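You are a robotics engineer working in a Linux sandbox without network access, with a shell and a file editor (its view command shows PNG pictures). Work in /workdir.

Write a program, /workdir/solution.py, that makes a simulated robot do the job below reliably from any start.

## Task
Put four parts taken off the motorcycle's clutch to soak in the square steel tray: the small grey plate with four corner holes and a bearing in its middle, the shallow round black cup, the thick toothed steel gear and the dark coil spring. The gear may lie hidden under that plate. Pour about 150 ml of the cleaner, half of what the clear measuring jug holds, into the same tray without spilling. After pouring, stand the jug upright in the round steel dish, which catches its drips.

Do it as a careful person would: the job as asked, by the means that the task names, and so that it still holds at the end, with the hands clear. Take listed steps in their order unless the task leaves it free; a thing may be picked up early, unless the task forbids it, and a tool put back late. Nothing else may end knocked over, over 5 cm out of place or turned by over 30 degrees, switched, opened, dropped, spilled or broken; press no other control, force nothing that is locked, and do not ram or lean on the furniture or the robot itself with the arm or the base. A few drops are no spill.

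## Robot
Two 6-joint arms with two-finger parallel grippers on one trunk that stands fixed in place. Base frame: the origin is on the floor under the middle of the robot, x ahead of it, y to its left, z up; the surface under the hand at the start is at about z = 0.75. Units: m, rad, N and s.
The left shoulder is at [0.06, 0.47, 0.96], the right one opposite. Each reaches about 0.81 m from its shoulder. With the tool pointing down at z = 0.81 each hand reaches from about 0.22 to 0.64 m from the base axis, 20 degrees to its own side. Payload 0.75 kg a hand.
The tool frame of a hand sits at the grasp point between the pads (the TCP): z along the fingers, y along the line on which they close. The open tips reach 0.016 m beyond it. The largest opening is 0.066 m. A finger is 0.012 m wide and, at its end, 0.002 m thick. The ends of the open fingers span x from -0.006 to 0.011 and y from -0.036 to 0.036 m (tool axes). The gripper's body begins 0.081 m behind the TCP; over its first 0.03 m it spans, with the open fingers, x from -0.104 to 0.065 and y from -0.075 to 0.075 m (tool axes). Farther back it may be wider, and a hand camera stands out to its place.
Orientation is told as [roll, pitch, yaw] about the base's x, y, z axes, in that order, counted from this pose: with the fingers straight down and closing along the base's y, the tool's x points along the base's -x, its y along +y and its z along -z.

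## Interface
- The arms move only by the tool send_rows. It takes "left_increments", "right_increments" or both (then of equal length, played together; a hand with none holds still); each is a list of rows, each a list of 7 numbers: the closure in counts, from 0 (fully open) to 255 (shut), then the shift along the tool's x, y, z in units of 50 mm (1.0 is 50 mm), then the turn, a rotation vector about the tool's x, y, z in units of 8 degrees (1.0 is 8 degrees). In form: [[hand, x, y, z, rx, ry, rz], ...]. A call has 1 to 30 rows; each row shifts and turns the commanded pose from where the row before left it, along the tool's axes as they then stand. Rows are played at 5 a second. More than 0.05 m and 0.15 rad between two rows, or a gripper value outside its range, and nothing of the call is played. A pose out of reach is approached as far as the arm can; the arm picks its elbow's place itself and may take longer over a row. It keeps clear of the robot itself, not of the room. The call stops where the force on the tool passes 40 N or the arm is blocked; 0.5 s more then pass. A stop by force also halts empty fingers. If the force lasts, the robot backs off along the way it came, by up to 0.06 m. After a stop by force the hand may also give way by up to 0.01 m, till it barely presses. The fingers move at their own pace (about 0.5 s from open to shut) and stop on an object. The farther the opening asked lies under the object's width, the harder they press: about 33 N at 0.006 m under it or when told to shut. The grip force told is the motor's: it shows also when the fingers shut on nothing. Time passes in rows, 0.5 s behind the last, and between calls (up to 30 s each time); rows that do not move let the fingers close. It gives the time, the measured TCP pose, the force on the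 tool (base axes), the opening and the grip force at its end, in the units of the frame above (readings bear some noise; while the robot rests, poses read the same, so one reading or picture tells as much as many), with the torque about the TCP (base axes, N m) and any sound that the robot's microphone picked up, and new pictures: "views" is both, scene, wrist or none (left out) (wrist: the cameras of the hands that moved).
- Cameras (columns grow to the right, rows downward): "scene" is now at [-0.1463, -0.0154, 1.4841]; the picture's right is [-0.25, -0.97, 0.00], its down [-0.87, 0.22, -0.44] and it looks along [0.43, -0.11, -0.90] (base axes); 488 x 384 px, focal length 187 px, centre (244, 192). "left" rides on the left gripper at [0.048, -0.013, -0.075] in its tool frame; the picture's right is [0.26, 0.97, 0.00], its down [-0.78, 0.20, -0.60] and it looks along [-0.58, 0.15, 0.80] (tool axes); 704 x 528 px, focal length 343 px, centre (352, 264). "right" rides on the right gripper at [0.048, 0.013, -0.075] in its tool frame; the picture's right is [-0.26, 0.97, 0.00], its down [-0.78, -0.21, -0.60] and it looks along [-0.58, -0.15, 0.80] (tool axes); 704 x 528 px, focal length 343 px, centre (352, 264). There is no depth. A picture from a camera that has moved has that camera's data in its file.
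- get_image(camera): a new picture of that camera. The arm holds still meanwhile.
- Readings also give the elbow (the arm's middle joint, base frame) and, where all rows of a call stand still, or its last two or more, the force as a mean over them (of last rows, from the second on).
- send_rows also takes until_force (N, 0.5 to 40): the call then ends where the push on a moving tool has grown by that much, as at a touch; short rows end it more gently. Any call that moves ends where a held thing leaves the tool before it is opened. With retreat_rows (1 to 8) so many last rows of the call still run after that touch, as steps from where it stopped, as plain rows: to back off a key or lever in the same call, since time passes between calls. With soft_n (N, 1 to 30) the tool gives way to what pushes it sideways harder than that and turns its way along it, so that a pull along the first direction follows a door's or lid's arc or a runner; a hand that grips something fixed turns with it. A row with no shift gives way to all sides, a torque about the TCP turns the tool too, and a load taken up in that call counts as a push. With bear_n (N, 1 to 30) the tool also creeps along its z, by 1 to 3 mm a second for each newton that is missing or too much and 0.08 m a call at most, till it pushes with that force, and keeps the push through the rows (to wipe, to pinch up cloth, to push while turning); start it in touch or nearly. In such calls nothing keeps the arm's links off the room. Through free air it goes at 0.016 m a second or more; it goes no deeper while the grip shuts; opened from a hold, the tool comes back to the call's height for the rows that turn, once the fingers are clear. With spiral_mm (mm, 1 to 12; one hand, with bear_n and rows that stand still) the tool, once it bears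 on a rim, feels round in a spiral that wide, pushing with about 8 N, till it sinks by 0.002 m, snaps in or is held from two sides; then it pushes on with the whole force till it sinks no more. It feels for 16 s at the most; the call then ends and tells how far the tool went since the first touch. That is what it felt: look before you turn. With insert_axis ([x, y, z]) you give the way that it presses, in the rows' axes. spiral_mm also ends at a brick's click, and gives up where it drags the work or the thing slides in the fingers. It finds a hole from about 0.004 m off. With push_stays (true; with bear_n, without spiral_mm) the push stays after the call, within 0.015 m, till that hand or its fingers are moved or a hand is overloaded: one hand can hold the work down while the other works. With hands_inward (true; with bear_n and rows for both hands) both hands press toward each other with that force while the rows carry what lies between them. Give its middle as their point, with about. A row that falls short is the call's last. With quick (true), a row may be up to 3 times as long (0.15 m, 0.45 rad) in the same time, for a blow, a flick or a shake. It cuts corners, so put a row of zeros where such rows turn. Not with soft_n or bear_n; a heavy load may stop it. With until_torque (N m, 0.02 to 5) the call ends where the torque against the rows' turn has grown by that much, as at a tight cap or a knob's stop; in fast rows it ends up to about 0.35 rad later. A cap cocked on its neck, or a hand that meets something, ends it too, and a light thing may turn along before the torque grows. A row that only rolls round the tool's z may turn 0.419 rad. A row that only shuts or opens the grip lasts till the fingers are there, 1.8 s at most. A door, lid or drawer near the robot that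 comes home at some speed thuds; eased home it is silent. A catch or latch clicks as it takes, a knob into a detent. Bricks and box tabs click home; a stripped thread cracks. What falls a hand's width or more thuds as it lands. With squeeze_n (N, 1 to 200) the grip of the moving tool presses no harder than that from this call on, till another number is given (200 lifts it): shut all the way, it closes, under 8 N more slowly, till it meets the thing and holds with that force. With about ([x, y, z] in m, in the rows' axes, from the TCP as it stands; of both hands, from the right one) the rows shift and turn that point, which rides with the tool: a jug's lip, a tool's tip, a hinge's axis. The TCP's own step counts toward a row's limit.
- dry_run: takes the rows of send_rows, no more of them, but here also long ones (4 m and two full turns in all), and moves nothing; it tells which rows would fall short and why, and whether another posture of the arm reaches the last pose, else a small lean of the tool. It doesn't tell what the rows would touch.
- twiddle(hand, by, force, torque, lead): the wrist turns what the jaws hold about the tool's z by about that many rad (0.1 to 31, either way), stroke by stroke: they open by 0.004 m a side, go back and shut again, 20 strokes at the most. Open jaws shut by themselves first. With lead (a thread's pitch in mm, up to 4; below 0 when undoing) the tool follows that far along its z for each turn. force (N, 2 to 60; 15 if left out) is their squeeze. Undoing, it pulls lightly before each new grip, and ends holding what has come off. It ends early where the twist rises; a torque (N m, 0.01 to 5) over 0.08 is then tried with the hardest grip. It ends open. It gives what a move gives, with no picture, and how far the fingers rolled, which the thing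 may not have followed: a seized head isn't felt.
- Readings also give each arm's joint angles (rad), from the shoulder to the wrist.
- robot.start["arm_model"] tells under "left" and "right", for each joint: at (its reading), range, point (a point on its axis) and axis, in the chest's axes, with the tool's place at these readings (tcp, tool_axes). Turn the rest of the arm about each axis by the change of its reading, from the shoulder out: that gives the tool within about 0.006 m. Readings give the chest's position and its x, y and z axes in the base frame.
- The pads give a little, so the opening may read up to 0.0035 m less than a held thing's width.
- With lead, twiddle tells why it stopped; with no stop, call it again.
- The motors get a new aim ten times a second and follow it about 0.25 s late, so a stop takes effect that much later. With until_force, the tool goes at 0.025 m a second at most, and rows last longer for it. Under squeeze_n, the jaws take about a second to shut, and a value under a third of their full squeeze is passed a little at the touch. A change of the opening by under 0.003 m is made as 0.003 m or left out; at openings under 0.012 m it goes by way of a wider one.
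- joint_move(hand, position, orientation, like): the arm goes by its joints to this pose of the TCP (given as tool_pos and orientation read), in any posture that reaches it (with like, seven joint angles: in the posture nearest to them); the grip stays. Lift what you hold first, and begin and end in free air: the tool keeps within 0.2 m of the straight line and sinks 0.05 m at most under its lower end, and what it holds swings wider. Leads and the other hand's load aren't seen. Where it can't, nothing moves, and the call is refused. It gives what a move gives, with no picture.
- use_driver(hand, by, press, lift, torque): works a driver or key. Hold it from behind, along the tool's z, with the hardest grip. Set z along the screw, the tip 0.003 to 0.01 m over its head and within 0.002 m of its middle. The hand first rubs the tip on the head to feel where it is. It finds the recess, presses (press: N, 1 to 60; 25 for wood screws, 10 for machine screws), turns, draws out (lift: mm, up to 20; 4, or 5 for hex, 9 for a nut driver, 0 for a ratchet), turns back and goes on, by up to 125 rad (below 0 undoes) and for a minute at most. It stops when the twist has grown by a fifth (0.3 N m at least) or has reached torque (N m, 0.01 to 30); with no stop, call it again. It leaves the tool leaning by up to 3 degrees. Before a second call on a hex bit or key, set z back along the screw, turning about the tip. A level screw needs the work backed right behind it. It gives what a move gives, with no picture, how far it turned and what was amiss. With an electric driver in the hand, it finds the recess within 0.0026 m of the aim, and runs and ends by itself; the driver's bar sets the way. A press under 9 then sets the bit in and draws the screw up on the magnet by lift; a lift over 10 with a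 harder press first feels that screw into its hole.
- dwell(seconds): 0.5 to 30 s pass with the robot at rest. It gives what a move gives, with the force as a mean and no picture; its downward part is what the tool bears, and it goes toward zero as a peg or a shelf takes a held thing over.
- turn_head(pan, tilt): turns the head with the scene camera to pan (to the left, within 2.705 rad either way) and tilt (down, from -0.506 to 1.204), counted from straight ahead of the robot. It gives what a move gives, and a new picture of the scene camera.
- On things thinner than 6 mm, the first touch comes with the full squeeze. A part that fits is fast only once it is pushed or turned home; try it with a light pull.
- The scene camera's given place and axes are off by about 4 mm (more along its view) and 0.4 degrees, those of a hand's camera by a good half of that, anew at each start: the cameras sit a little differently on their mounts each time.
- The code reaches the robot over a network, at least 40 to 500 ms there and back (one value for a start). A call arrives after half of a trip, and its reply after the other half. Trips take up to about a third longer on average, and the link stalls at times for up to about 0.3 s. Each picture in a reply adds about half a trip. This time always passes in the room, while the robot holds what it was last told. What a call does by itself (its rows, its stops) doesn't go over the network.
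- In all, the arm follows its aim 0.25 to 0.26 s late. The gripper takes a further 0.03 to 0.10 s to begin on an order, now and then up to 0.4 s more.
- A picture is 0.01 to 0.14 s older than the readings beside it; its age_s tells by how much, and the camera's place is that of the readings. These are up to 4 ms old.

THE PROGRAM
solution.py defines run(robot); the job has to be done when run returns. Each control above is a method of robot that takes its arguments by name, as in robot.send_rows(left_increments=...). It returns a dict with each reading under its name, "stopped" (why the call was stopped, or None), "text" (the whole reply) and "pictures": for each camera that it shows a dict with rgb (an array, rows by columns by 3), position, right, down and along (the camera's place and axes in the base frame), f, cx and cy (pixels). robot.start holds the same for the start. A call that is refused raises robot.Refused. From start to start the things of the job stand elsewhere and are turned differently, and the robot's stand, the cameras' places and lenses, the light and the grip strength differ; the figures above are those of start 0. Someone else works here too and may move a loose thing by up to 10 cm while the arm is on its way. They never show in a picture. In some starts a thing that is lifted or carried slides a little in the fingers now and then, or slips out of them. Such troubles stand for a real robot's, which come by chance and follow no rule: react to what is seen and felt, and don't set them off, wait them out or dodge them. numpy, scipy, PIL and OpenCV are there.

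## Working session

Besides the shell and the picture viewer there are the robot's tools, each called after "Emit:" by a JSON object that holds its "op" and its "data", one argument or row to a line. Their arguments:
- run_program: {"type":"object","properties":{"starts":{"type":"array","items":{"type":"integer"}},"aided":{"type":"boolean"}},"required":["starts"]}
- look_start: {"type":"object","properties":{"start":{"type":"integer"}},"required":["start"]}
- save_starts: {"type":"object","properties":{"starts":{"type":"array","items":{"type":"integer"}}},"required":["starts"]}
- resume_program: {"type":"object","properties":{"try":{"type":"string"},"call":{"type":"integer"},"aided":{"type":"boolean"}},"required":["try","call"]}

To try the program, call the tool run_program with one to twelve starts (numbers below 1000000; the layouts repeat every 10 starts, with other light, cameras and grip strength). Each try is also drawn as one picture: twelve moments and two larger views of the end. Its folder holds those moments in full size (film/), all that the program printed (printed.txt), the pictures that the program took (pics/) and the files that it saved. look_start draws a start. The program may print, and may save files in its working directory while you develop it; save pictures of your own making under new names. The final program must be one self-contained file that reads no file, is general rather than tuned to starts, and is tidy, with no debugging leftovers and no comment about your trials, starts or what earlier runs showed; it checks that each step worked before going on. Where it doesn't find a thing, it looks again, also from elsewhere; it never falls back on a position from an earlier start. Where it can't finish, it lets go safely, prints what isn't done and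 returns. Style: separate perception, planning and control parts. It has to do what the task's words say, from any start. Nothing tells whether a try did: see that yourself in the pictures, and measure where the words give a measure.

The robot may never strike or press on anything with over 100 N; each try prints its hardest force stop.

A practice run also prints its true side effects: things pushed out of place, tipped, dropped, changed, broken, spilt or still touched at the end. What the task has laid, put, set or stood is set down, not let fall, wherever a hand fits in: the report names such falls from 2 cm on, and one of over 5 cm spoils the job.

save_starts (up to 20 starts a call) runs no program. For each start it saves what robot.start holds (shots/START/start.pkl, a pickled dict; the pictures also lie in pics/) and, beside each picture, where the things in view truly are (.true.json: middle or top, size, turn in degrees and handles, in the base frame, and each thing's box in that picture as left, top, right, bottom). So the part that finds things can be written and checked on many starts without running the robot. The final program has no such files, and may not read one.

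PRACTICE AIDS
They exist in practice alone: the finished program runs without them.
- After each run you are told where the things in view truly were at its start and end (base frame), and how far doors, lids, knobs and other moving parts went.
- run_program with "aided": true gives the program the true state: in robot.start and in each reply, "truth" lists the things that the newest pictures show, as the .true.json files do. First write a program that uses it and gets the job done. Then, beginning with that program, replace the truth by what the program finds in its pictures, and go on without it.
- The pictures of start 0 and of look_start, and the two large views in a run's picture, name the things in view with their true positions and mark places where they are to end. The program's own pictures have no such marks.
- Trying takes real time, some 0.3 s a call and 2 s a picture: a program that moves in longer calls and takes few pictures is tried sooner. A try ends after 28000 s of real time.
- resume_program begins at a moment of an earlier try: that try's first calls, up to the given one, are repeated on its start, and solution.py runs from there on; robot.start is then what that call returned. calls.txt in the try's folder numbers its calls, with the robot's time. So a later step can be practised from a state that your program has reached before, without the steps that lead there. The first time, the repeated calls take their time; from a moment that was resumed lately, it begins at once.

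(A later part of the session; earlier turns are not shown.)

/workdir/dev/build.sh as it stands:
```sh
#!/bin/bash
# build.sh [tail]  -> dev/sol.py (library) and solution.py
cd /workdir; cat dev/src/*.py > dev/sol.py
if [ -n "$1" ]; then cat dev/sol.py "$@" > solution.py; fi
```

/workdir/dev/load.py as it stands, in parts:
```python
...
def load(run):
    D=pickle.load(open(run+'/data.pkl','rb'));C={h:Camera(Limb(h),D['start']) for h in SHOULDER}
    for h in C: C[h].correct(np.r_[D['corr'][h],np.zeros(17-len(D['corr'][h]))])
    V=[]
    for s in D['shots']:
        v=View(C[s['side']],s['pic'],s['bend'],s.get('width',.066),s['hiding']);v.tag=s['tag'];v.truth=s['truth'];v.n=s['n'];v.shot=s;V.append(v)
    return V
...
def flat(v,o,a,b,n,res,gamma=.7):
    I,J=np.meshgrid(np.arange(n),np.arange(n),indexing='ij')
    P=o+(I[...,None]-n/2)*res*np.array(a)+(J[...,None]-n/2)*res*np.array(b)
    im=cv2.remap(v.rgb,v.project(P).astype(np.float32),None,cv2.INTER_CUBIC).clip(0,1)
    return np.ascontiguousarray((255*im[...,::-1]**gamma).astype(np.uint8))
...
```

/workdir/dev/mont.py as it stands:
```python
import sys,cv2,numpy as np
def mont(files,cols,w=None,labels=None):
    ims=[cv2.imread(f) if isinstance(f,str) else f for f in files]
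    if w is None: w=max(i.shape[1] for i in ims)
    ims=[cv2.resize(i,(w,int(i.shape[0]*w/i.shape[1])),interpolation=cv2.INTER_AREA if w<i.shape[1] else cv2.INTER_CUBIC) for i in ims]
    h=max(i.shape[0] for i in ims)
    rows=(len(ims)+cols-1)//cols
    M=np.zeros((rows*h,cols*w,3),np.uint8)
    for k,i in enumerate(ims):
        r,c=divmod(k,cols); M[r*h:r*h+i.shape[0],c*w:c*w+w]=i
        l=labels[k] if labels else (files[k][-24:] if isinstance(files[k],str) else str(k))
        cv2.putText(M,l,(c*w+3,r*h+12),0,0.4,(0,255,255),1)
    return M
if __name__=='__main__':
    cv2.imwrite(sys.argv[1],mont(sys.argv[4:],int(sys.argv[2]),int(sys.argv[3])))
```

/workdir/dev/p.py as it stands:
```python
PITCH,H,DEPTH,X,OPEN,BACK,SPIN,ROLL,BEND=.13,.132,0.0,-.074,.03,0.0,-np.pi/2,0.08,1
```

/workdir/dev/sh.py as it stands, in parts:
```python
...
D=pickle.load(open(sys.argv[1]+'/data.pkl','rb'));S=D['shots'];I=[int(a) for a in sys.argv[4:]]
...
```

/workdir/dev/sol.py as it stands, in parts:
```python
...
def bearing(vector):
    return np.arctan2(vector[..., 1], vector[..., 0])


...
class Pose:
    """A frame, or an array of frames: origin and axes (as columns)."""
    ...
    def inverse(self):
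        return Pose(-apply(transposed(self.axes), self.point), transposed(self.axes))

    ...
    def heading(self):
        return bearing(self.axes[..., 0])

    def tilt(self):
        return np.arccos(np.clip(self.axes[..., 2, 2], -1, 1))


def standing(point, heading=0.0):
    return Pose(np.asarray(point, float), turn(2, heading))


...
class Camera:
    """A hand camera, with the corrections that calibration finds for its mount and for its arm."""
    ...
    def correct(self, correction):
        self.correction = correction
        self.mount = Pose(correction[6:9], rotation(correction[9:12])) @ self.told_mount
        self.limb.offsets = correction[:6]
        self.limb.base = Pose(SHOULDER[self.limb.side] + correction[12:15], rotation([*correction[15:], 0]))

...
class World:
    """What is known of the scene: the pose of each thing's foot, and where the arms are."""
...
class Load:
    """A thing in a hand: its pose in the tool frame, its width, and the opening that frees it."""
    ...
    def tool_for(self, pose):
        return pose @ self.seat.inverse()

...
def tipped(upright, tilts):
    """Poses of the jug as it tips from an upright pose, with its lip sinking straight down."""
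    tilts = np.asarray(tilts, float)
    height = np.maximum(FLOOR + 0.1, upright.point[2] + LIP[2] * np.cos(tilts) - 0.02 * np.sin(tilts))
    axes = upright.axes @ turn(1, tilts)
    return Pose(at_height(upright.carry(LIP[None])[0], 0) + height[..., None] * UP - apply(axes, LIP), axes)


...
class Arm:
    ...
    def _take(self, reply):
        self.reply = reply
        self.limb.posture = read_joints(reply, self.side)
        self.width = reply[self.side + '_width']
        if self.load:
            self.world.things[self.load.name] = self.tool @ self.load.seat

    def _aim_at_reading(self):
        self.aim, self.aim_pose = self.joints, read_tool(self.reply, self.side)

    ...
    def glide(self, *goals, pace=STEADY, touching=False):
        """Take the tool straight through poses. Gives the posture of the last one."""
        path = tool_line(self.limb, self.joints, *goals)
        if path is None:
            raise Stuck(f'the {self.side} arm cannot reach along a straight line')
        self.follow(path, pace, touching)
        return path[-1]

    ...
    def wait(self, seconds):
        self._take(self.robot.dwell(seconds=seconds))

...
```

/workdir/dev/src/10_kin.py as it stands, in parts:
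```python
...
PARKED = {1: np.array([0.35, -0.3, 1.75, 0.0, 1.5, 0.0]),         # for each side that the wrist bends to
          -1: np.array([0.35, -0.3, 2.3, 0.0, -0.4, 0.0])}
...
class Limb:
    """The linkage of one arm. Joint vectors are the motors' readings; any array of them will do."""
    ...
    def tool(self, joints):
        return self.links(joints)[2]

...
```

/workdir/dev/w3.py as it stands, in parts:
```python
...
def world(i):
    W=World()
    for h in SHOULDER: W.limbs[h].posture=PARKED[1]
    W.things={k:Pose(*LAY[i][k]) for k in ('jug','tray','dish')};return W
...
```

Emit:
{"op": "run_program", "data": {
  "starts": [31,32,35,36],
  "aided": true
}}

```text
start 31: the program ran to its end; ended at 1052 s after 435 calls; force stops 0; side effects: none; picture: runs/022_start31/film.png
truly, at the start (base frame, m): clutch lifter plate middle [0.632, 0.116, 0.774], turned -112.0 degrees; steel soaking tray middle [0.365, 0.188, 0.77], turned 167.0 degrees; oil spinner cup middle [0.585, 0.094, 0.76], turned -90.0 degrees; primary drive gear middle [0.639, 0.129, 0.76], turned -90.0 degrees; used clutch spring middle [0.572, 0.25, 0.759], turned -90.0 degrees; measuring jug middle [0.389, -0.05, 0.822], turned -90.0 degrees; steel bolt dish middle [0.548, -0.2, 0.766], turned -83.0 degrees; wire brush middle [0.265, -0.22, 0.77], turned 88.0 degrees; blue plastic scraper middle [0.374, -0.194, 0.761], turned 85.0 degrees; black side panel middle [0.653, 0.101, 0.762], turned -90.0 degrees; clutch flange bolt middle [0.667, 0.084, 0.757], turned 75.0 degrees; small washer middle [0.683, -0.175, 0.751], turned -90.0 degrees; clutch flange bolt middle [0.683, 0.095, 0.757], turned 64.0 degrees; clutch flange bolt middle [0.686, 0.107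, 0.757], turned 61.0 degrees; clutch flange bolt middle [0.686, 0.121, 0.758], turned 56.0 degrees
truly, at the end (base frame, m): clutch lifter plate middle [0.452, 0.141, 0.76], turned -112.0 degrees; steel soaking tray middle [0.414, 0.122, 0.77], turned 167.0 degrees; oil spinner cup middle [0.384, 0.108, 0.761], turned -109.0 degrees; primary drive gear middle [0.433, 0.068, 0.761], turned -138.0 degrees; measuring jug middle [0.548, -0.212, 0.826], turned -92.0 degrees; steel bolt dish middle [0.548, -0.2, 0.766], turned -83.0 degrees; blue plastic scraper middle [0.374, -0.194, 0.761], turned 85.0 degrees; oily grey rag middle [0.29, -0.5, 0.758], its own corners [[0.351, -0.423, 0.751], [0.385, -0.512, 0.751], [0.261, -0.606, 0.751], [0.201, -0.489, 0.749]], 72% lying open; wire brush middle [0.265, -0.22, 0.77], turned 88.0 degrees; new friction plate middle [0.515, -0.448, 0.76], turned -57.0 degrees; new friction plate middle [0.515, -0.447, 0.757], turned -68.0 degrees; new friction plate middle [0.515, -0.446, 0.754], turned -79.0 degrees; new friction plate middle [0.515, -0.445, 0.751], turned -90.0 degrees; low round stool middle [0.566, 0.603, 0.833], turned -90.0 degrees
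soak plate: the plate has left the hand
Done.

start 32: the program ran to its end; ended at 1182 s after 526 calls; force stops 0; side effects: spilled 18 ml or g; something was spilt; picture: runs/022_start32/film.png
truly, at the start (base frame, m): clutch lifter plate middle [0.582, 0.066, 0.774], turned -112.0 degrees; steel soaking tray middle [0.312, 0.25, 0.77], turned -4.0 degrees; oil spinner cup middle [0.535, 0.044, 0.76], turned -90.0 degrees; primary drive gear middle [0.589, 0.079, 0.76], turned -90.0 degrees; used clutch spring middle [0.522, 0.2, 0.759], turned -90.0 degrees; measuring jug middle [0.288, -0.021, 0.822], turned 101.0 degrees; steel bolt dish middle [0.513, -0.224, 0.766], turned 91.0 degrees; blue plastic scraper middle [0.324, -0.244, 0.761], turned 85.0 degrees; wire brush middle [0.215, -0.27, 0.77], turned 88.0 degrees; black side panel middle [0.603, 0.051, 0.762], turned -90.0 degrees; socket extension bar middle [0.594, 0.252, 0.763], turned -90.0 degrees; small nut middle [0.554, 0.393, 0.752], turned -80.0 degrees; clutch flange bolt middle [0.617, 0.034, 0.757], turned 75.0 degrees; low round stool middle [0.516, 0.553, 0.833], turned -90.0 degrees; clutch flange bolt middle [0.633, 0.045, 0.757], turned 64.0 degrees; clutch flange bolt middle [0.636, 0.057, 0.757], turned 61.0 degrees
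truly, at the end (base frame, m): clutch lifter plate middle [0.283, 0.219, 0.76], turned 146.0 degrees; steel soaking tray middle [0.312, 0.25, 0.77], turned -4.0 degrees; oil spinner cup middle [0.354, 0.269, 0.761], turned -75.0 degrees; primary drive gear middle [0.273, 0.28, 0.761], turned -65.0 degrees; measuring jug middle [0.512, -0.236, 0.826], turned -86.0 degrees; steel bolt dish middle [0.513, -0.224, 0.766], turned 91.0 degrees; blue plastic scraper middle [0.324, -0.244, 0.761], turned 85.0 degrees; low round stool middle [0.516, 0.553, 0.833], turned -90.0 degrees; wire brush middle [0.215, -0.27, 0.77], turned 88.0 degrees; new friction plate middle [0.465, -0.498, 0.76], turned -57.0 degrees; new friction plate middle [0.465, -0.497, 0.757], turned -68.0 degrees; new friction plate middle [0.465, -0.496, 0.754], turned -79.0 degrees; new friction plate middle [0.465, -0.495, 0.751], turned -90.0 degrees; oily grey rag middle [0.24, -0.55, 0.758], its own corners [[0.301, -0.473, 0.751], [0.335, -0.562, 0.751], [0.211, -0.656, 0.751], [0.151, -0.539, 0.749]], 72% lying open
Done.

start 35: the program ran to its end; ended at 1575 s after 569 calls; force stops 0; side effects: none; picture: runs/022_start35/film.png
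truly, at the start (base frame, m): clutch lifter plate middle [0.582, 0.066, 0.774], turned -112.0 degrees; steel soaking tray middle [0.321, 0.247, 0.77], turned 104.0 degrees; oil spinner cup middle [0.535, 0.044, 0.76], turned -90.0 degrees; primary drive gear middle [0.589, 0.079, 0.76], turned -90.0 degrees; used clutch spring middle [0.522, 0.2, 0.759], turned -90.0 degrees; measuring jug middle [0.281, 0.029, 0.822], turned 144.0 degrees; steel bolt dish middle [0.486, -0.257, 0.766], turned 138.0 degrees; wire brush middle [0.215, -0.27, 0.77], turned 88.0 degrees; blue plastic scraper middle [0.324, -0.244, 0.761], turned 85.0 degrees; socket extension bar middle [0.594, 0.253, 0.763], turned -90.0 degrees; black side panel middle [0.603, 0.051, 0.762], turned -90.0 degrees; clutch flange bolt middle [0.617, 0.034, 0.757], turned 75.0 degrees; steel socket middle [0.631, 0.122, 0.764], turned -163.0 degrees; small nut middle [0.554, 0.393, 0.752], turned -80.0 degrees; clutch flange bolt middle [0.633, 0.045, 0.757], turned 64.0 degrees; clutch flange bolt middle [0.636, 0.057, 0.757], turned 61.0 degrees
truly, at the end (base frame, m): clutch lifter plate middle [0.349, 0.281, 0.76], turned -62.0 degrees; steel soaking tray middle [0.322, 0.244, 0.77], turned 104.0 degrees; oil spinner cup middle [0.293, 0.219, 0.761], turned 140.0 degrees; primary drive gear middle [0.358, 0.206, 0.761], turned -133.0 degrees; measuring jug middle [0.476, -0.242, 0.826], turned 122.0 degrees; steel bolt dish middle [0.486, -0.257, 0.766], turned 138.0 degrees; blue plastic scraper middle [0.324, -0.244, 0.761], turned 85.0 degrees; low round stool middle [0.515, 0.553, 0.833], turned -90.0 degrees; wire brush middle [0.215, -0.27, 0.77], turned 88.0 degrees; new friction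 plate middle [0.465, -0.498, 0.76], turned -57.0 degrees; new friction plate middle [0.465, -0.497, 0.757], turned -68.0 degrees; new friction plate middle [0.465, -0.496, 0.754], turned -79.0 degrees; new friction plate middle [0.465, -0.495, 0.751], turned -90.0 degrees; oily grey rag middle [0.24, -0.55, 0.758], its own corners [[0.301, -0.473, 0.751], [0.336, -0.562, 0.751], [0.211, -0.656, 0.751], [0.151, -0.539, 0.749]], 72% lying open
Done.

start 36: the program ran to its end; ended at 751 s after 328 calls; force stops 0; side effects: none; picture: runs/022_start36/film.png
truly, at the start (base frame, m): clutch lifter plate middle [0.632, 0.066, 0.774], turned -112.0 degrees; steel soaking tray middle [0.328, 0.212, 0.77], turned 63.0 degrees; oil spinner cup middle [0.585, 0.044, 0.76], turned -90.0 degrees; primary drive gear middle [0.639, 0.079, 0.76], turned -90.0 degrees; used clutch spring middle [0.572, 0.2, 0.759], turned -90.0 degrees; measuring jug middle [0.389, -0.1, 0.822], turned -90.0 degrees; steel bolt dish middle [0.524, -0.3, 0.766], turned 16.0 degrees; wire brush middle [0.265, -0.27, 0.77], turned 88.0 degrees; blue plastic scraper middle [0.374, -0.244, 0.761], turned 85.0 degrees; socket extension bar middle [0.644, 0.252, 0.763], turned -90.0 degrees; small nut middle [0.604, 0.393, 0.752], turned -80.0 degrees; steel socket middle [0.681, 0.122, 0.764], turned -163.0 degrees; black side panel middle [0.653, 0.051, 0.762], turned -90.0 degrees; short steel bar middle [0.706, 0.206, 0.755], turned -90.0 degrees; clutch flange bolt middle [0.667, 0.034, 0.757], turned 75.0 degrees; clutch flange bolt middle [0.686, 0.071, 0.758], turned 56.0 degrees
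truly, at the end (base frame, m): clutch lifter plate middle [0.273, 0.193, 0.76], turned 115.0 degrees; steel soaking tray middle [0.328, 0.212, 0.77], turned 63.0 degrees; oil spinner cup middle [0.375, 0.225, 0.761], turned -61.0 degrees; measuring jug middle [0.514, -0.309, 0.826], turned -122.0 degrees; steel bolt dish middle [0.524, -0.3, 0.766], turned 16.0 degrees; blue plastic scraper middle [0.374, -0.244, 0.761], turned 85.0 degrees; wire brush middle [0.265, -0.27, 0.77], turned 88.0 degrees; oily grey rag middle [0.29, -0.55, 0.758], its own corners [[0.351, -0.473, 0.751], [0.385, -0.562, 0.751], [0.261, -0.656, 0.751], [0.201, -0.539, 0.749]], 72% lying open; new friction plate middle [0.515, -0.498, 0.76], turned -57.0 degrees; new friction plate middle [0.515, -0.497, 0.757], turned -68.0 degrees; low round stool middle [0.566, 0.553, 0.833], turned -90.0 degrees; new friction plate middle [0.515, -0.496, 0.754], turned -79.0 degrees; new friction plate middle [0.515, -0.495, 0.751], turned -90.0 degrees
Done.
```

```bash
cd /workdir; dev/lg 022_start32 'pour $' '^>.*(take|carry|lift|turn_jug|pour_portion|hand_over|set_down|bring|stand_jug)|contents|tipped|WEAK|STOP|SOUND|~|shut|slid|refit_jug|true tilt' 150 | cut -c1-125
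```

```text
> 163 394s bring_jug tray
   186 jug_contents V52+5 [ 0.2974 -0.0378  0.7502] y-80 t0.0 = 295.711  
> 187 438s turn_jug 
> 187 438s take right Plan(0.97 [ 0.351 -0.057  0.881] h160 l0.07)
   shut 199 right w0.0026 F 22.5
   ~seat jug 200 [-5. 67. 61.] t 0 w0.0026
   ~seat jug 201 [-1. 64. 61.] t 0 w0.0026
   ~seat jug 202 [-0. 60. 60.] t 0 w0.0026
   217 jug_contents V58+5 [ 0.2925 -0.0386  0.7503] y-176 t0.0 = 297.701  
> 218 515s take left Plan(0.92 [ 0.363 -0.034  0.882] h-86 l1.44)
   shut 233 left w0.0095 F 22.1
> 233 548s lift left 0.815
   ~seat jug 234 [-58. -67.   2.] t 7 w0.0097
   241 refit_jug V64+3 [ 0.2893 -0.0213  0.817 ] y-176 t7.7 = [ 0.301  -0.0234  0.8434] y-177 t7.1 f0.21  
      true tilt 6 [0.307, -0.031, 0.885] model [ 0.2893 -0.0213  0.817 ] y-176 t7.7
   247 refit_jug V67+3 [ 0.2893 -0.0213  0.817 ] y-176 t7.7 = [ 0.304  -0.0282  0.8134] y-174 t7.1 f0.30  
      true tilt 7 [0.308, -0.031, 0.887] model [ 0.2893 -0.0213  0.817 ] y-176 t7.7
   247 jug_contents V67+3 [ 0.304  -0.0282  0.8134] y-174 t7.1 = 302.681  
> 248 572s carry left Plan(0.97 [0.462 0.164 0.948] h-123 l1.53)
   ~seat jug 249 [-59. -67.   6.] t 2 w0.0099
   258 refit_jug V71+3 [0.4022 0.2004 0.8149] y150 t0.8 = [0.4047 0.2062 0.8081] y149 t2.6 f0.24  
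      true tilt 2 [0.406, 0.198, 0.88] model [0.4022 0.2004 0.8149] y150 t0.8
   264 refit_jug V74+3 [0.4022 0.2004 0.8149] y150 t0.8 = [0.4042 0.2063 0.8073] y152 t2.9 f0.26  
      true tilt 2 [0.406, 0.199, 0.879] model [0.4022 0.2004 0.8149] y150 t0.8
   264 jug_contents V74+3 [0.4042 0.2063 0.8073] y152 t2.9 = 283.799  
   270 refit_jug V77+3 [0.4042 0.2063 0.8073] y152 t2.9 = [0.4048 0.2064 0.8068] y153 t3.1 f0.26  
      true tilt 2 [0.406, 0.199, 0.878] model [0.4042 0.2063 0.8073] y152 t2.9
   276 refit_jug V80+3 [0.4042 0.2063 0.8073] y152 t2.9 = [0.4039 0.2059 0.8066] y153 t2.7 f0.23  
      true tilt 2 [0.406, 0.199, 0.878] model [0.4042 0.2063 0.8073] y152 t2.9
   276 jug_contents V80+3 [0.4039 0.2059 0.8066] y153 t2.7 = 290.742  
> 276 622s pour_portion left [0.4017 0.1984 0.82  ] y150 t0.0 0.902 1.132
   ~seat jug 278 [-58. -60.   3.] t 52 w0.0081
   284 refit_jug V83+3 [0.4782 0.1556 0.8627] y150 t51.6 = [0.4748 0.1574 0.8643] y156 t50.7 f0.16  
      true tilt 52 [0.425, 0.185, 0.922] model [0.4782 0.1556 0.8627] y150 t51.6
   291 refit_jug V86+3 [0.4782 0.1556 0.8627] y150 t51.6 = [0.4747 0.1581 0.8663] y157 t51.0 f0.17  
      true tilt 52 [0.425, 0.186, 0.924] model [0.4782 0.1556 0.8627] y150 t51.6
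   297 refit_jug V89+3 [0.4782 0.1556 0.8627] y150 t51.6 = [0.4758 0.1581 0.8698] y152 t51.7 f0.18  
      true tilt 52 [0.425, 0.186, 0.925] model [0.4782 0.1556 0.8627] y150 t51.6
   tipped [0.4815 0.1529 0.8679] y150 t65.1 true 65 [0.423, 0.186, 0.905] [0.795, 1.015]
   ~seat jug 303 [-61. -62.   4.] t 32 w0.0081
   ~seat jug 304 [-60. -67.   1.] t 1 w0.0077
   310 refit_jug V93+3 [0.4011 0.1998 0.8212] y150 t0.5 = [0.3983 0.2073 0.8161] y149 t0.9 f0.25  
      true tilt 1 [0.401, 0.2, 0.888] model [0.4011 0.1998 0.8212] y150 t0.5
   316 refit_jug V96+3 [0.4011 0.1998 0.8212] y150 t0.5 = [0.3974 0.2069 0.8146] y153 t1.4 f0.26  
      true tilt 1 [0.401, 0.2, 0.887] model [0.4011 0.1998 0.8212] y150 t0.5
   316 jug_contents V96+3 [0.3974 0.2069 0.8146] y153 t1.4 = 192.095  
   322 refit_jug V99+3 [0.3974 0.2069 0.8146] y153 t1.4 = [0.3961 0.2033 0.8161] y154 t1.5 f0.20  
      true tilt 1 [0.401, 0.2, 0.886] model [0.3974 0.2069 0.8146] y153 t1.4
   328 refit_jug V102+3 [0.3974 0.2069 0.8146] y153 t1.4 = [0.395  0.2065 0.8142] y153 t1.3 f0.22  
      true tilt 1 [0.401, 0.2, 0.885] model [0.3974 0.2069 0.8146] y153 t1.4
   328 jug_contents V102+3 [0.395  0.2065 0.8142] y153 t1.3 = 193.056  
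> 328 733s pour_portion left [0.4017 0.1984 0.82  ] y150 t0.0 0.986 1.181
   ~seat jug 330 [-57. -59.   1.] t 57 w0.0075
   336 refit_jug V105+3 [0.4795 0.1531 0.8638] y150 t56.6 = [0.4768 0.1532 0.8697] y153 t56.8 f0.18  
      true tilt 57 [0.424, 0.184, 0.922] model [0.4795 0.1531 0.8638] y150 t56.6
   342 refit_jug V108+3 [0.4795 0.1531 0.8638] y150 t56.6 = [0.4796 0.1557 0.8731] y154 t56.6 f0.16  
      true tilt 57 [0.424, 0.185, 0.923] model [0.4795 0.1531 0.8638] y150 t56.6
   348 refit_jug V111+3 [0.4795 0.1531 0.8638] y150 t56.6 = [0.477  0.1531 0.8719] y149 t56.5 f0.16  
      true tilt 57 [0.424, 0.185, 0.924] model [0.4795 0.1531 0.8638] y150 t56.6
   351 slid [-0.0549 -0.1357  0.0017] y-174 t88.8 [-0.0578 -0.1368  0.0004] y-175 t88.8 = False  
   tipped [0.4814 0.1531 0.8674] y150 t67.7 true 67 [0.422, 0.19, 0.903] [0.793, 1.012]
   ~seat jug 354 [-60. -61.   1.] t 33 w0.0075
   ~seat jug 355 [-61. -67.   2.] t 2 w0.0075
   361 refit_jug V115+3 [0.3982 0.2003 0.8164] y150 t1.1 = [0.3954 0.208  0.8126] y149 t1.7 f0.25  
      true tilt 2 [0.4, 0.2, 0.884] model [0.3982 0.2003 0.8164] y150 t1.1
   367 refit_jug V118+3 [0.3982 0.2003 0.8164] y150 t1.1 = [0.3941 0.2071 0.8117] y154 t1.9 f0.26  
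      true tilt 2 [0.4, 0.2, 0.883] model [0.3982 0.2003 0.8164] y150 t1.1
   367 jug_contents V118+3 [0.3941 0.2071 0.8117] y154 t1.9 = 152.032  
   373 refit_jug V121+3 [0.3941 0.2071 0.8117] y154 t1.9 = [0.3938 0.2061 0.8114] y153 t1.7 f0.22  
      true tilt 2 [0.399, 0.2, 0.882] model [0.3941 0.2071 0.8117] y154 t1.9
   379 refit_jug V124+3 [0.3941 0.2071 0.8117] y154 t1.9 = [0.3933 0.2062 0.8115] y153 t1.6 f0.23  
      true tilt 2 [0.399, 0.2, 0.882] model [0.3941 0.2071 0.8117] y154 t1.9
   379 jug_contents V124+3 [0.3933 0.2062 0.8115] y153 t1.6 = 157.721  
> 379 839s pour_portion left [0.4017 0.1984 0.82  ] y150 t0.0 1.024 1.188
   ~seat jug 381 [-58. -59.   1.] t 59 w0.0075
   387 refit_jug V127+3 [0.483  0.1521 0.8666] y149 t59.6 = [0.4802 0.152  0.8691] y151 t58.4 f0.19  
      true tilt 59 [0.425, 0.184, 0.92] model [0.483  0.1521 0.8666] y149 t59.6
   393 refit_jug V130+3 [0.483  0.1521 0.8666] y149 t59.6 = [0.4799 0.1531 0.8699] y149 t58.0 f0.15  
      true tilt 59 [0.425, 0.185, 0.921] model [0.483  0.1521 0.8666] y149 t59.6
   399 refit_jug V133+3 [0.483  0.1521 0.8666] y149 t59.6 = [0.4823 0.1531 0.8744] y148 t59.4 f0.17  
      true tilt 59 [0.425, 0.185, 0.922] model [0.483  0.1521 0.8666] y149 t59.6
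   402 slid [-0.0549 -0.1357  0.0017] y-174 t88.8 [-0.0562 -0.1361 -0.0017] y-175 t87.8 = False  
   tipped [0.4796 0.154  0.8686] y150 t68.3 true 67 [0.419, 0.191, 0.903] [0.794, 1.011]
   ~seat jug 405 [-60. -61.   1.] t 34 w0.0075
   ~seat jug 406 [-61. -67.   2.] t 1 w0.0077
   412 refit_jug V137+3 [0.3994 0.1993 0.8193] y150 t0.3 = [0.3963 0.2064 0.815 ] y150 t1.1 f0.25  
      true tilt 1 [0.4, 0.2, 0.886] model [0.3994 0.1993 0.8193] y150 t0.3
   418 refit_jug V140+3 [0.3994 0.1993 0.8193] y150 t0.3 = [0.3942 0.2069 0.8139] y152 t1.6 f0.26  
      true tilt 2 [0.399, 0.2, 0.885] model [0.3994 0.1993 0.8193] y150 t0.3
   418 jug_contents V140+3 [0.3942 0.2069 0.8139] y152 t1.6 = 145.409  
   424 refit_jug V143+3 [0.3942 0.2069 0.8139] y152 t1.6 = [0.3943 0.2054 0.814 ] y152 t0.5 f0.24  
      true tilt 2 [0.399, 0.2, 0.885] model [0.3942 0.2069 0.8139] y152 t1.6
   430 refit_jug V146+3 [0.3942 0.2069 0.8139] y152 t1.6 = [0.3939 0.2057 0.8133] y153 t1.5 f0.25  
      true tilt 2 [0.399, 0.2, 0.884] model [0.3942 0.2069 0.8139] y152 t1.6
   430 jug_contents V146+3 [0.3939 0.2057 0.8133] y153 t1.5 = 145.409  
> 430 945s stand_jug 
> 430 945s bring_jug dish
> 431 950s hand_over left
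> 431 950s carry left Plan(0.66 [ 0.366 -0.036  0.952] h-90 l1.60)
   ~seat jug 432 [-58. -67.  -3.] t 2 w0.0077
   438 refit_jug V149+3 [ 0.296  -0.0391  0.8106] y-170 t1.4 = [ 0.2989 -0.0379  0.8146] y-173 t2.5 f0.32  
      true tilt 2 [0.303, -0.034, 0.888] model [ 0.296  -0.0391  0.8106] y-170 t1.4
   438 jug_contents V149+3 [ 0.2989 -0.0379  0.8146] y-173 t2.5 = 148.246  
> 440 990s set_down left [ 0.3652 -0.0357  0.8802] y-1 t87.9
   469 jug_contents V158+5 [ 0.2927 -0.0408  0.7503] y-172 t0.0 = 154.875  
> 470 1046s take right Plan(0.78 [ 0.363 -0.031  0.882] h98 l1.44)
   shut 485 right w0.0088 F 22.2
> 485 1079s lift right 0.815
   ~seat jug 486 [-60.  63.   7.] t 7 w0.0077
   493 refit_jug V164+3 [ 0.293  -0.0587  0.8184] y-172 t7.7 = [ 0.3009 -0.0522  0.8153] y-174 t7.0 f0.32  
      true tilt 7 [0.305, -0.04, 0.889] model [ 0.293  -0.0587  0.8184] y-172 t7.7
   493 jug_contents V164+3 [ 0.3009 -0.0522  0.8153] y-174 t7.0 = 152.980  
> 494 1097s carry right Plan(0.93 [ 0.528 -0.297  0.946] h13 l1.55)
   ~seat jug 495 [-60.  64.   0.] t 4 w0.0070
   ~seat jug 496 [-58.  65.  -6.] t 3 w0.0064
   505 refit_jug V168+3 [ 0.5137 -0.2304  0.8093] y100 t0.9 = [ 0.5089 -0.2314  0.8077] y95 t2.0 f0.32  
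      true tilt 2 [0.508, -0.239, 0.879] model [ 0.5137 -0.2304  0.8093] y100 t0.9
   505 jug_contents V168+3 [ 0.5089 -0.2314  0.8077] y95 t2.0 = 147.300  
> 507 1135s set_down right [ 0.5301 -0.2953  0.8848] y-78 t90.0
   522 refit_jug V171+5 [ 0.5151 -0.2243  0.7545] y-77 t0.0 = [ 0.5151 -0.2235  0.7544] y-76 t0.2 f0.27  
      true tilt 0 [0.512, -0.236, 0.826] model [ 0.5151 -0.2243  0.7545] y-77 t0.0
```

View /workdir/runs/022_start32/film.png

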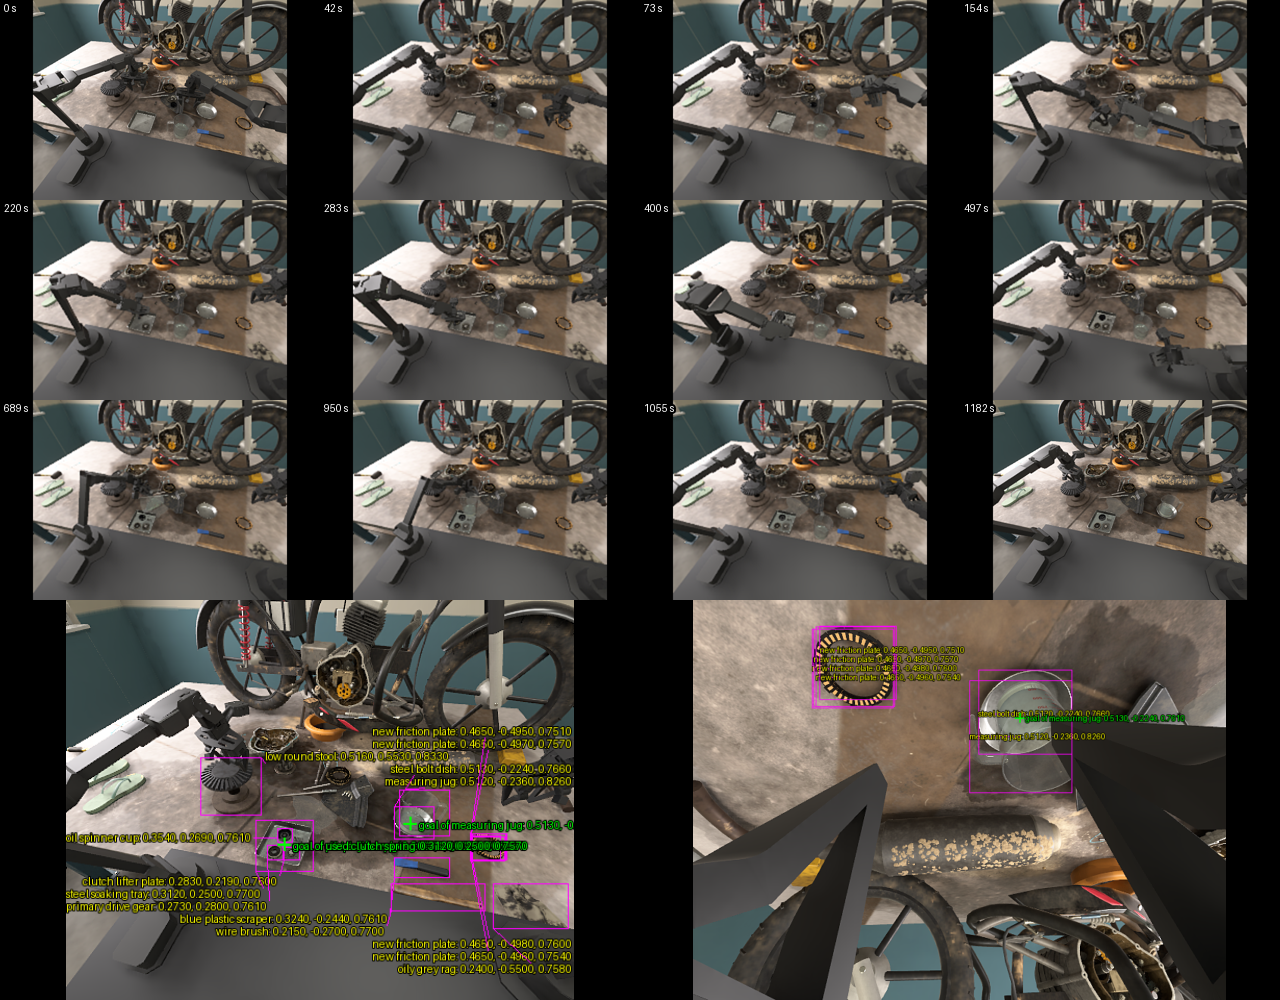

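```bash
cd /workdir && for r in 31 32 35 36; do echo "== $r"; dev/lg 022_start$r 'pour $' '^>.*(take|carry|turn_jug|pour_portion|hand_over|set_down|stand_jug)|contents|tipped|WEAK|STOP|SOUND|FREE|shut|slid' 150 | sed -E 's/.*jug_contents.*= (None|[0-9]+).*/\1/; s/.*tipped.* (t[0-9.]+) true ([0-9]+).*/[\1 \2]/; s/^> ([0-9]+) [0-9]+s ([a-z_]+).*/\2@\1/; s/.*slid.*= (\w+).*/slid:\1/; s/ +shut [0-9]+ //' | tr '\n' ' '; echo; done; cat dev/sh.py; ls runs/022_start32/film; ls runs/022_start32/pics | wc -l
```

```text
== 31
318 take@250 right w0.0091 F 29.1 310 carry@275 293 305 297 pour_portion@297 [t63.5 63] 224 222 pour_portion@324 slid:False [t66.7 66] 170 171 pour_portion@351 slid:False [t66.8 65] 171 168 pour_portion@378 slid:True [t66.9 67] 152 154 stand_jug@405 carry@406 145 set_down@418 
== 32
295 turn_jug@187 take@187 right w0.0026 F 22.5 297 take@218 left w0.0095 F 22.1 302 carry@248 283 290 pour_portion@276 [t65.1 65] 192 193 pour_portion@328 slid:False [t67.7 67] 152 157 pour_portion@379 slid:False [t68.3 67] 145 145 stand_jug@430 hand_over@431 carry@431 148 set_down@440 154 take@470 right w0.0088 F 22.2 152 carry@494 147 set_down@507 
== 35
296 take@205 left w0.0084 F 30.8 298 carry@225 306 289 None 293 pour_portion@256 [t64.7 65] 189 186 pour_portion@288 slid:False [t66.4 66] 154 162 156 pour_portion@331 slid:False [t66.8 66] 161 165 pour_portion@368 slid:True [t67.4 68] 127 146 140 stand_jug@418 hand_over@420 carry@420 135 set_down@430 143 turn_jug@464 take@464    ~FREE measuring jug @476-477 [0.278, 0.023, 0.822] -> [0.283, 0.021, 0.823] y 172.0 t 0 [[0.3, 0.06, 0.88], [0.34, -0.37, 1.11]] left w0.0036 F 30.6 139 take@494 right w0.0096 F 30.9 144 carry@521 134 set_down@550 
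== 36
294 take@205 right w0.0076 F 33.0 305 carry@227 292 293 pour_portion@243 [t64.5 64] 202 203 pour_portion@270 slid:False [t67.7 67] 150 149 stand_jug@297 carry@298 152 set_down@312 
exec(open('dev/load.py').read())
D=pickle.load(open(sys.argv[1]+'/data.pkl','rb'));S=D['shots'];I=[int(a) for a in sys.argv[4:]]
cv2.imwrite('out/a.png',mont([np.ascontiguousarray(S[i]['pic']['rgb'][...,::-1]) for i in I],int(sys.argv[2]),int(sys.argv[3]),['%d %s %s @%d'%(i,S[i]['side'],S[i]['tag'],S[i]['n']) for i in I]))
00_0s.png
01_42s.png
02_73s.png
03_154s.png
04_220s.png
05_283s.png
06_400s.png
07_497s.png
08_689s.png
09_950s.png
10_1055s.png
11_1182s.png
358
```

```bash
cd /workdir && python3 -c "
import pickle;D=pickle.load(open('runs/022_start32/data.pkl','rb'));S=D['shots'];print(S[-1]['truth']['measuring jug'],S[-1]['truth']['steel soaking tray'])"; cat runs/022_start32/printed.txt | head; python3 dev/sh.py runs/022_start32 3 500 64 71 83 93 150 159
```

```text
{'name': 'measuring jug', 'centre': [0.512, -0.236, 0.826], 'size': [0.173, 0.12, 0.145], 'yaw': -86.0, 'tilt': 0, 'foot_top_z': [0.754, 0.899], 'handles': [[0.517, -0.316, 0.834]], 'n': 522} {'name': 'steel soaking tray', 'centre': [0.312, 0.25, 0.77], 'size': [0.17, 0.17, 0.04], 'yaw': -4.0, 'tilt': 0, 'foot_top_z': [0.75, 0.79], 'n': 522}
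Done.
```

View /workdir/out/a.png

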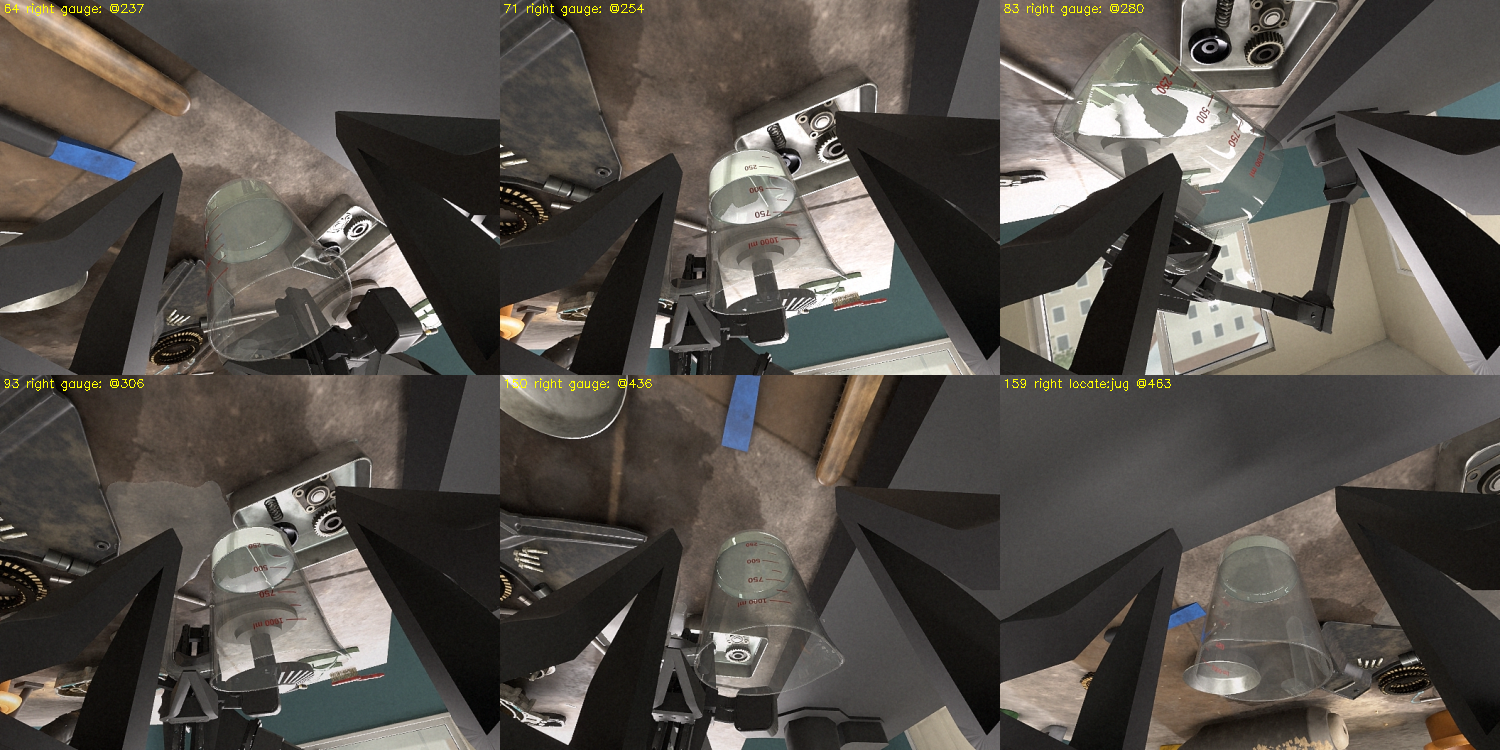

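```bash
cd /workdir && cat > dev/w5.py <<'EOF'
exec(open('dev/load.py').read())
V=load(sys.argv[1]);c=np.array([float(sys.argv[2]),float(sys.argv[3]),.75]);I=[int(a) for a in sys.argv[4:]]
ims=[]
for i in I:
    im=flat(V[i],c,(-1,0,0),(0,-1,0),400,.001,.6);im[200,::5]=(0,0,255);im[::5,200]=(0,0,255);ims.append(im)
cv2.imwrite('out/a.png',mont(ims,4,380,['%d %s @%d'%(i,V[i].tag,V[i].n) for i in I]))
EOF
timeout 200 python3 dev/w5.py runs/022_start32 .42 .17 71 89 92 93 95 115 137 158; dev/lg 022_start32 '276 622s' 'glide|tipped|unmoved' 20
```

```text
   glide 278 left err [ 0.8 -0.6  3.2] [ 0.3 -0.1  0.6] w0.0081
   unmoved tray V92+1 f0.53 [ 2.  -0.4  0. ]
   unmoved tray V92+1 f0.53 [ 2.  -0.4  0. ]
   glide 301 left err [ 0.9 -0.7  1.2] [ 0.1 -0.2  0. ] w0.0081
   tipped [0.4815 0.1529 0.8679] y150 t65.1 true 65 [0.423, 0.186, 0.905] [0.795, 1.015]
   glide 304 left err [-1.   0.2  1. ] [ 0.5 -0.2 -0.1] w0.0077
   glide 330 left err [ 0.3 -0.3  1.5] [-0.2 -0.   0.1] w0.0075
   unmoved tray V114+1 f0.55 [2. 0. 0.]
   unmoved tray V114+1 f0.55 [2. 0. 0.]
   glide 352 left err [1.7 0.3 0.1] [ 0.   0.1 -0.1] w0.0075
   tipped [0.4814 0.1531 0.8674] y150 t67.7 true 67 [0.422, 0.19, 0.903] [0.793, 1.012]
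   glide 355 left err [-1.   1.  -4.9] [0.5 1.  0.1] w0.0075
   glide 381 left err [ 1.5 -0.3  2.3] [-0.3 -0.9 -0.2] w0.0075
   unmoved tray V136+1 f0.55 [ 1.9 -0.5  0. ]
   unmoved tray V136+1 f0.55 [ 1.9 -0.5  0. ]
   glide 403 left err [ 0.  -0.1  1.3] [0.3 0.  0.1] w0.0075
   tipped [0.4796 0.154  0.8686] y150 t68.3 true 67 [0.419, 0.191, 0.903] [0.794, 1.011]
   glide 406 left err [-1.7  1.  -1. ] [-0.1  0.3 -0.1] w0.0077
   glide 440 left err [-1.6  0.6 -5. ] [ 0.6  0.7 -0.1] w0.0077
   glide 441 left err [1.8 0.8 0.3] [-0.   0.2  0.4] w0.0077
```

View /workdir/out/a.png

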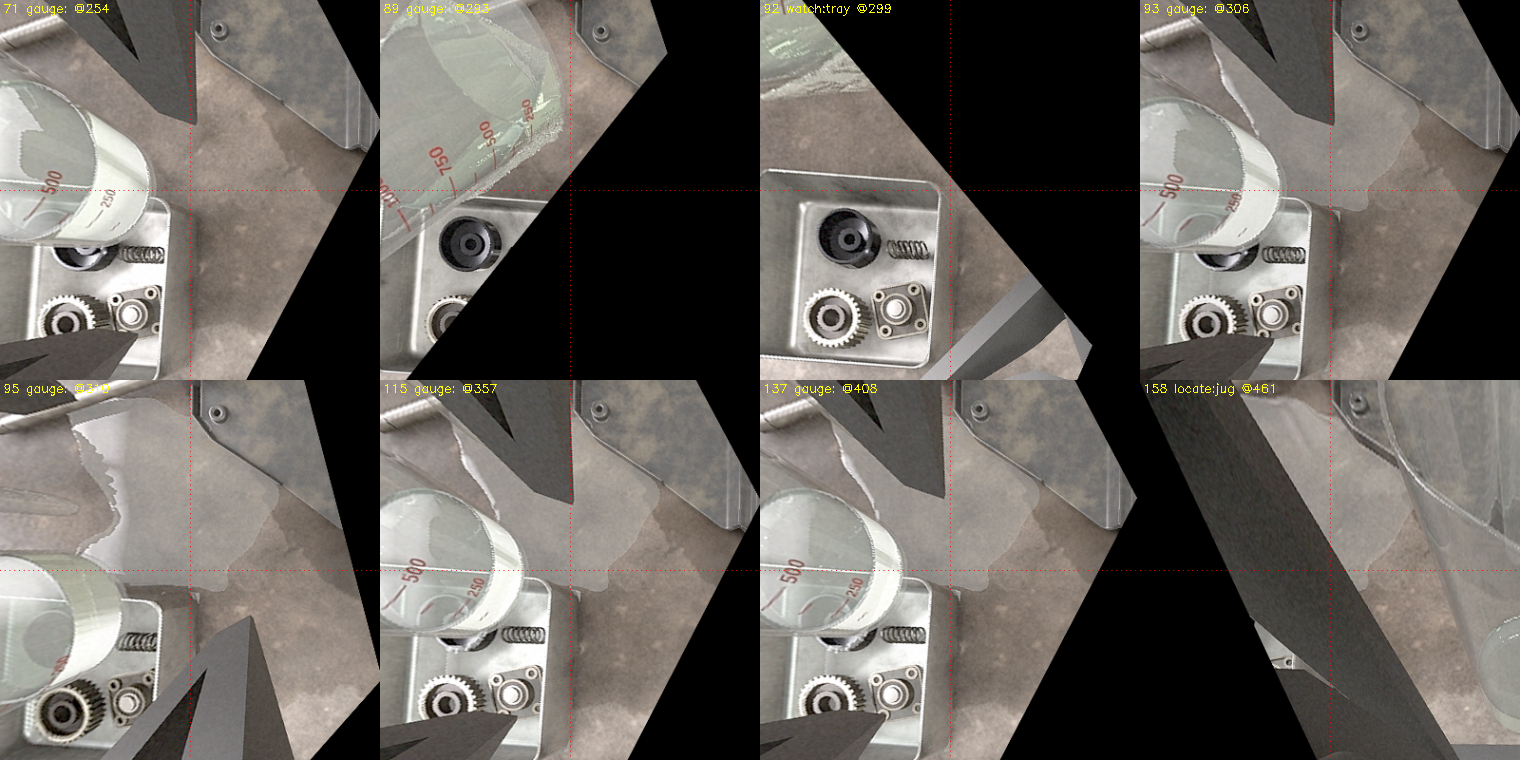

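```bash
cd /workdir && sed -n 297,304p runs/022_start32/calls.txt; cat > dev/mk9.py <<'EOF'
exec(open('dev/load.py').read())
D=pickle.load(open('runs/022_start32/data.pkl','rb'));s=D['shots'][92];C=Camera(Limb('left'),D['start']);C.correct(np.r_[D['corr']['left'],np.zeros(17-len(D['corr']['left']))]);l=C.limb
seat=l.tool(s['postures']['left']).inverse()@Pose(*s['things']['jug'])
j=Pose(*s['things']['jug']);print('z bearing',np.degrees(bearing(j.axes[:,2])),'x bearing',np.degrees(j.heading()),'y.z',j.axes[2,1])
open('dev/x9.py','w').write('''

np.set_printoptions(suppress=True,precision=3,linewidth=200)
class Bare(Arm):
    def __init__(s,robot,side,world):
        s.robot,s.side,s.world=robot,side,world;s.limb,s.told=world.limbs[side],Limb(side);s.grip,s.load=255,None
        s.extra_lag={1:np.zeros(6),-1:np.zeros(6)};s._take(robot.start);s._aim_at_reading()
def run(robot):
    w=World();w.limbs['right'].posture=PARKED[1];a=Bare(robot,'left',w);l=a.limb
    l.offsets=np.array(%s);l.base=Pose(np.array(%s),np.array(%s))
    a.load=Load('jug',Pose(np.array(%s),np.array(%s)),.008,.03,True)
    up=standing([0.4017,0.1984,0.82],np.radians(150));out=[]
    def tip(tilt,pace,psi=0):
        poses=tipped(up,np.linspace((a.tool@a.load.seat).tilt(),np.radians(tilt),8))
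        a.glide(*(a.load.tool_for(poses[i]@standing(np.zeros(3),np.radians(psi))) for i in range(1,8)),pace=pace)
    def note():
        t=[t for t in a.reply['truth'] if t['name']=='measuring jug'][0];out.append('%%.1fs t%%.1f/%%s y%%s G%%s'%%(a.reply['time_s'],np.degrees((a.tool@a.load.seat).tilt()),t['tilt'],t['yaw'],a.reply['left_grasp_force']))
    for step in STEPS:
        if len(step)==1: a.wait(*step)
        else: tip(*step)
        note()
    print(' | '.join(out))
'''%(l.offsets.tolist(),l.base.point.tolist(),l.base.axes.tolist(),seat.point.tolist(),seat.axes.tolist()))
EOF
timeout 100 python3 dev/mk9.py; echo "STEPS=[(53,.12),(52,.12),(65,.12),(5,),(0,.4)]" > dev/p.py; dev/build.sh dev/x9.py dev/p.py
```

```text
297 670.2 s get_image
298 673.2 s send_rows
299 673.4 s get_image
300 677.6 s send_rows
301 683.8 s send_rows
302 689.5 s dwell
303 693.3 s send_rows
304 697.1 s send_rows
z bearing 152.7404369180526 x bearing 151.75896883118543 y.z -0.008331285227507123
```

Emit:
{"op": "resume_program", "data": {
  "try": "022_start32",
  "call": 300,
  "aided": true
}}

```text
start 32: the program ran to its end; ended at 701 s after 5 calls; force stops 0; side effects: spilled 17 ml or g; oil jug is still touched; something was spilt; picture: runs/023_start32/film.png
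truly, at the start (base frame, m): clutch lifter plate middle [0.582, 0.066, 0.774], turned -112.0 degrees; steel soaking tray middle [0.312, 0.25, 0.77], turned -4.0 degrees; oil spinner cup middle [0.535, 0.044, 0.76], turned -90.0 degrees; primary drive gear middle [0.589, 0.079, 0.76], turned -90.0 degrees; used clutch spring middle [0.522, 0.2, 0.759], turned -90.0 degrees; measuring jug middle [0.288, -0.021, 0.822], turned 101.0 degrees; steel bolt dish middle [0.513, -0.224, 0.766], turned 91.0 degrees; blue plastic scraper middle [0.324, -0.244, 0.761], turned 85.0 degrees; wire brush middle [0.215, -0.27, 0.77], turned 88.0 degrees; black side panel middle [0.603, 0.051, 0.762], turned -90.0 degrees; socket extension bar middle [0.594, 0.252, 0.763], turned -90.0 degrees; small nut middle [0.554, 0.393, 0.752], turned -80.0 degrees; clutch flange bolt middle [0.617, 0.034, 0.757], turned 75.0 degrees; low round stool middle [0.516, 0.553, 0.833], turned -90.0 degrees; clutch flange bolt middle [0.633, 0.045, 0.757], turned 64.0 degrees; clutch flange bolt middle [0.636, 0.057, 0.757], turned 61.0 degrees
truly, at the end (base frame, m): clutch lifter plate middle [0.283, 0.219, 0.76], turned 146.0 degrees; steel soaking tray middle [0.312, 0.25, 0.77], turned -4.0 degrees; oil spinner cup middle [0.354, 0.269, 0.761], turned -75.0 degrees; primary drive gear middle [0.273, 0.28, 0.761], turned -65.0 degrees; used clutch spring middle [0.343, 0.208, 0.763], turned -1.0 degrees; measuring jug middle [0.404, 0.197, 0.888], turned -28.0 degrees; steel bolt dish middle [0.513, -0.224, 0.766], turned 91.0 degrees; socket extension bar middle [0.594, 0.252, 0.763], turned -90.0 degrees; steel socket middle [0.631, 0.122, 0.764], turned -163.0 degrees; black side panel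 middle [0.603, 0.051, 0.762], turned -90.0 degrees; short steel bar middle [0.656, 0.206, 0.755], turned -90.0 degrees; small nut middle [0.554, 0.393, 0.752], turned -80.0 degrees; worn friction plate middle [0.739, 0.109, 0.757], turned -56.0 degrees; steel clutch plate middle [0.756, 0.114, 0.771], turned 46.0 degrees; steel clutch plate middle [0.751, 0.11, 0.76], turned -39.0 degrees; worn friction plate middle [0.755, 0.109, 0.764], turned -5.0 degrees
680.4s t55.3/55 y-32.0 G22.0 | 683.4s t54.3/54 y-31.0 G22.0 | 688.7s t64.3/64 y-31.0 G22.4 | 694.3s t64.5/64 y-31.0 G22.1 | 700.9s t1.3/1 y-28.0 G22.0
```

```bash
cd /workdir && echo "STEPS=[(53,.12),(52,.12),(57,.12),(65,.025),(5,),(0,.4)]" > dev/p.py; dev/build.sh dev/x9.py dev/p.py
```

```text
(no output)
```

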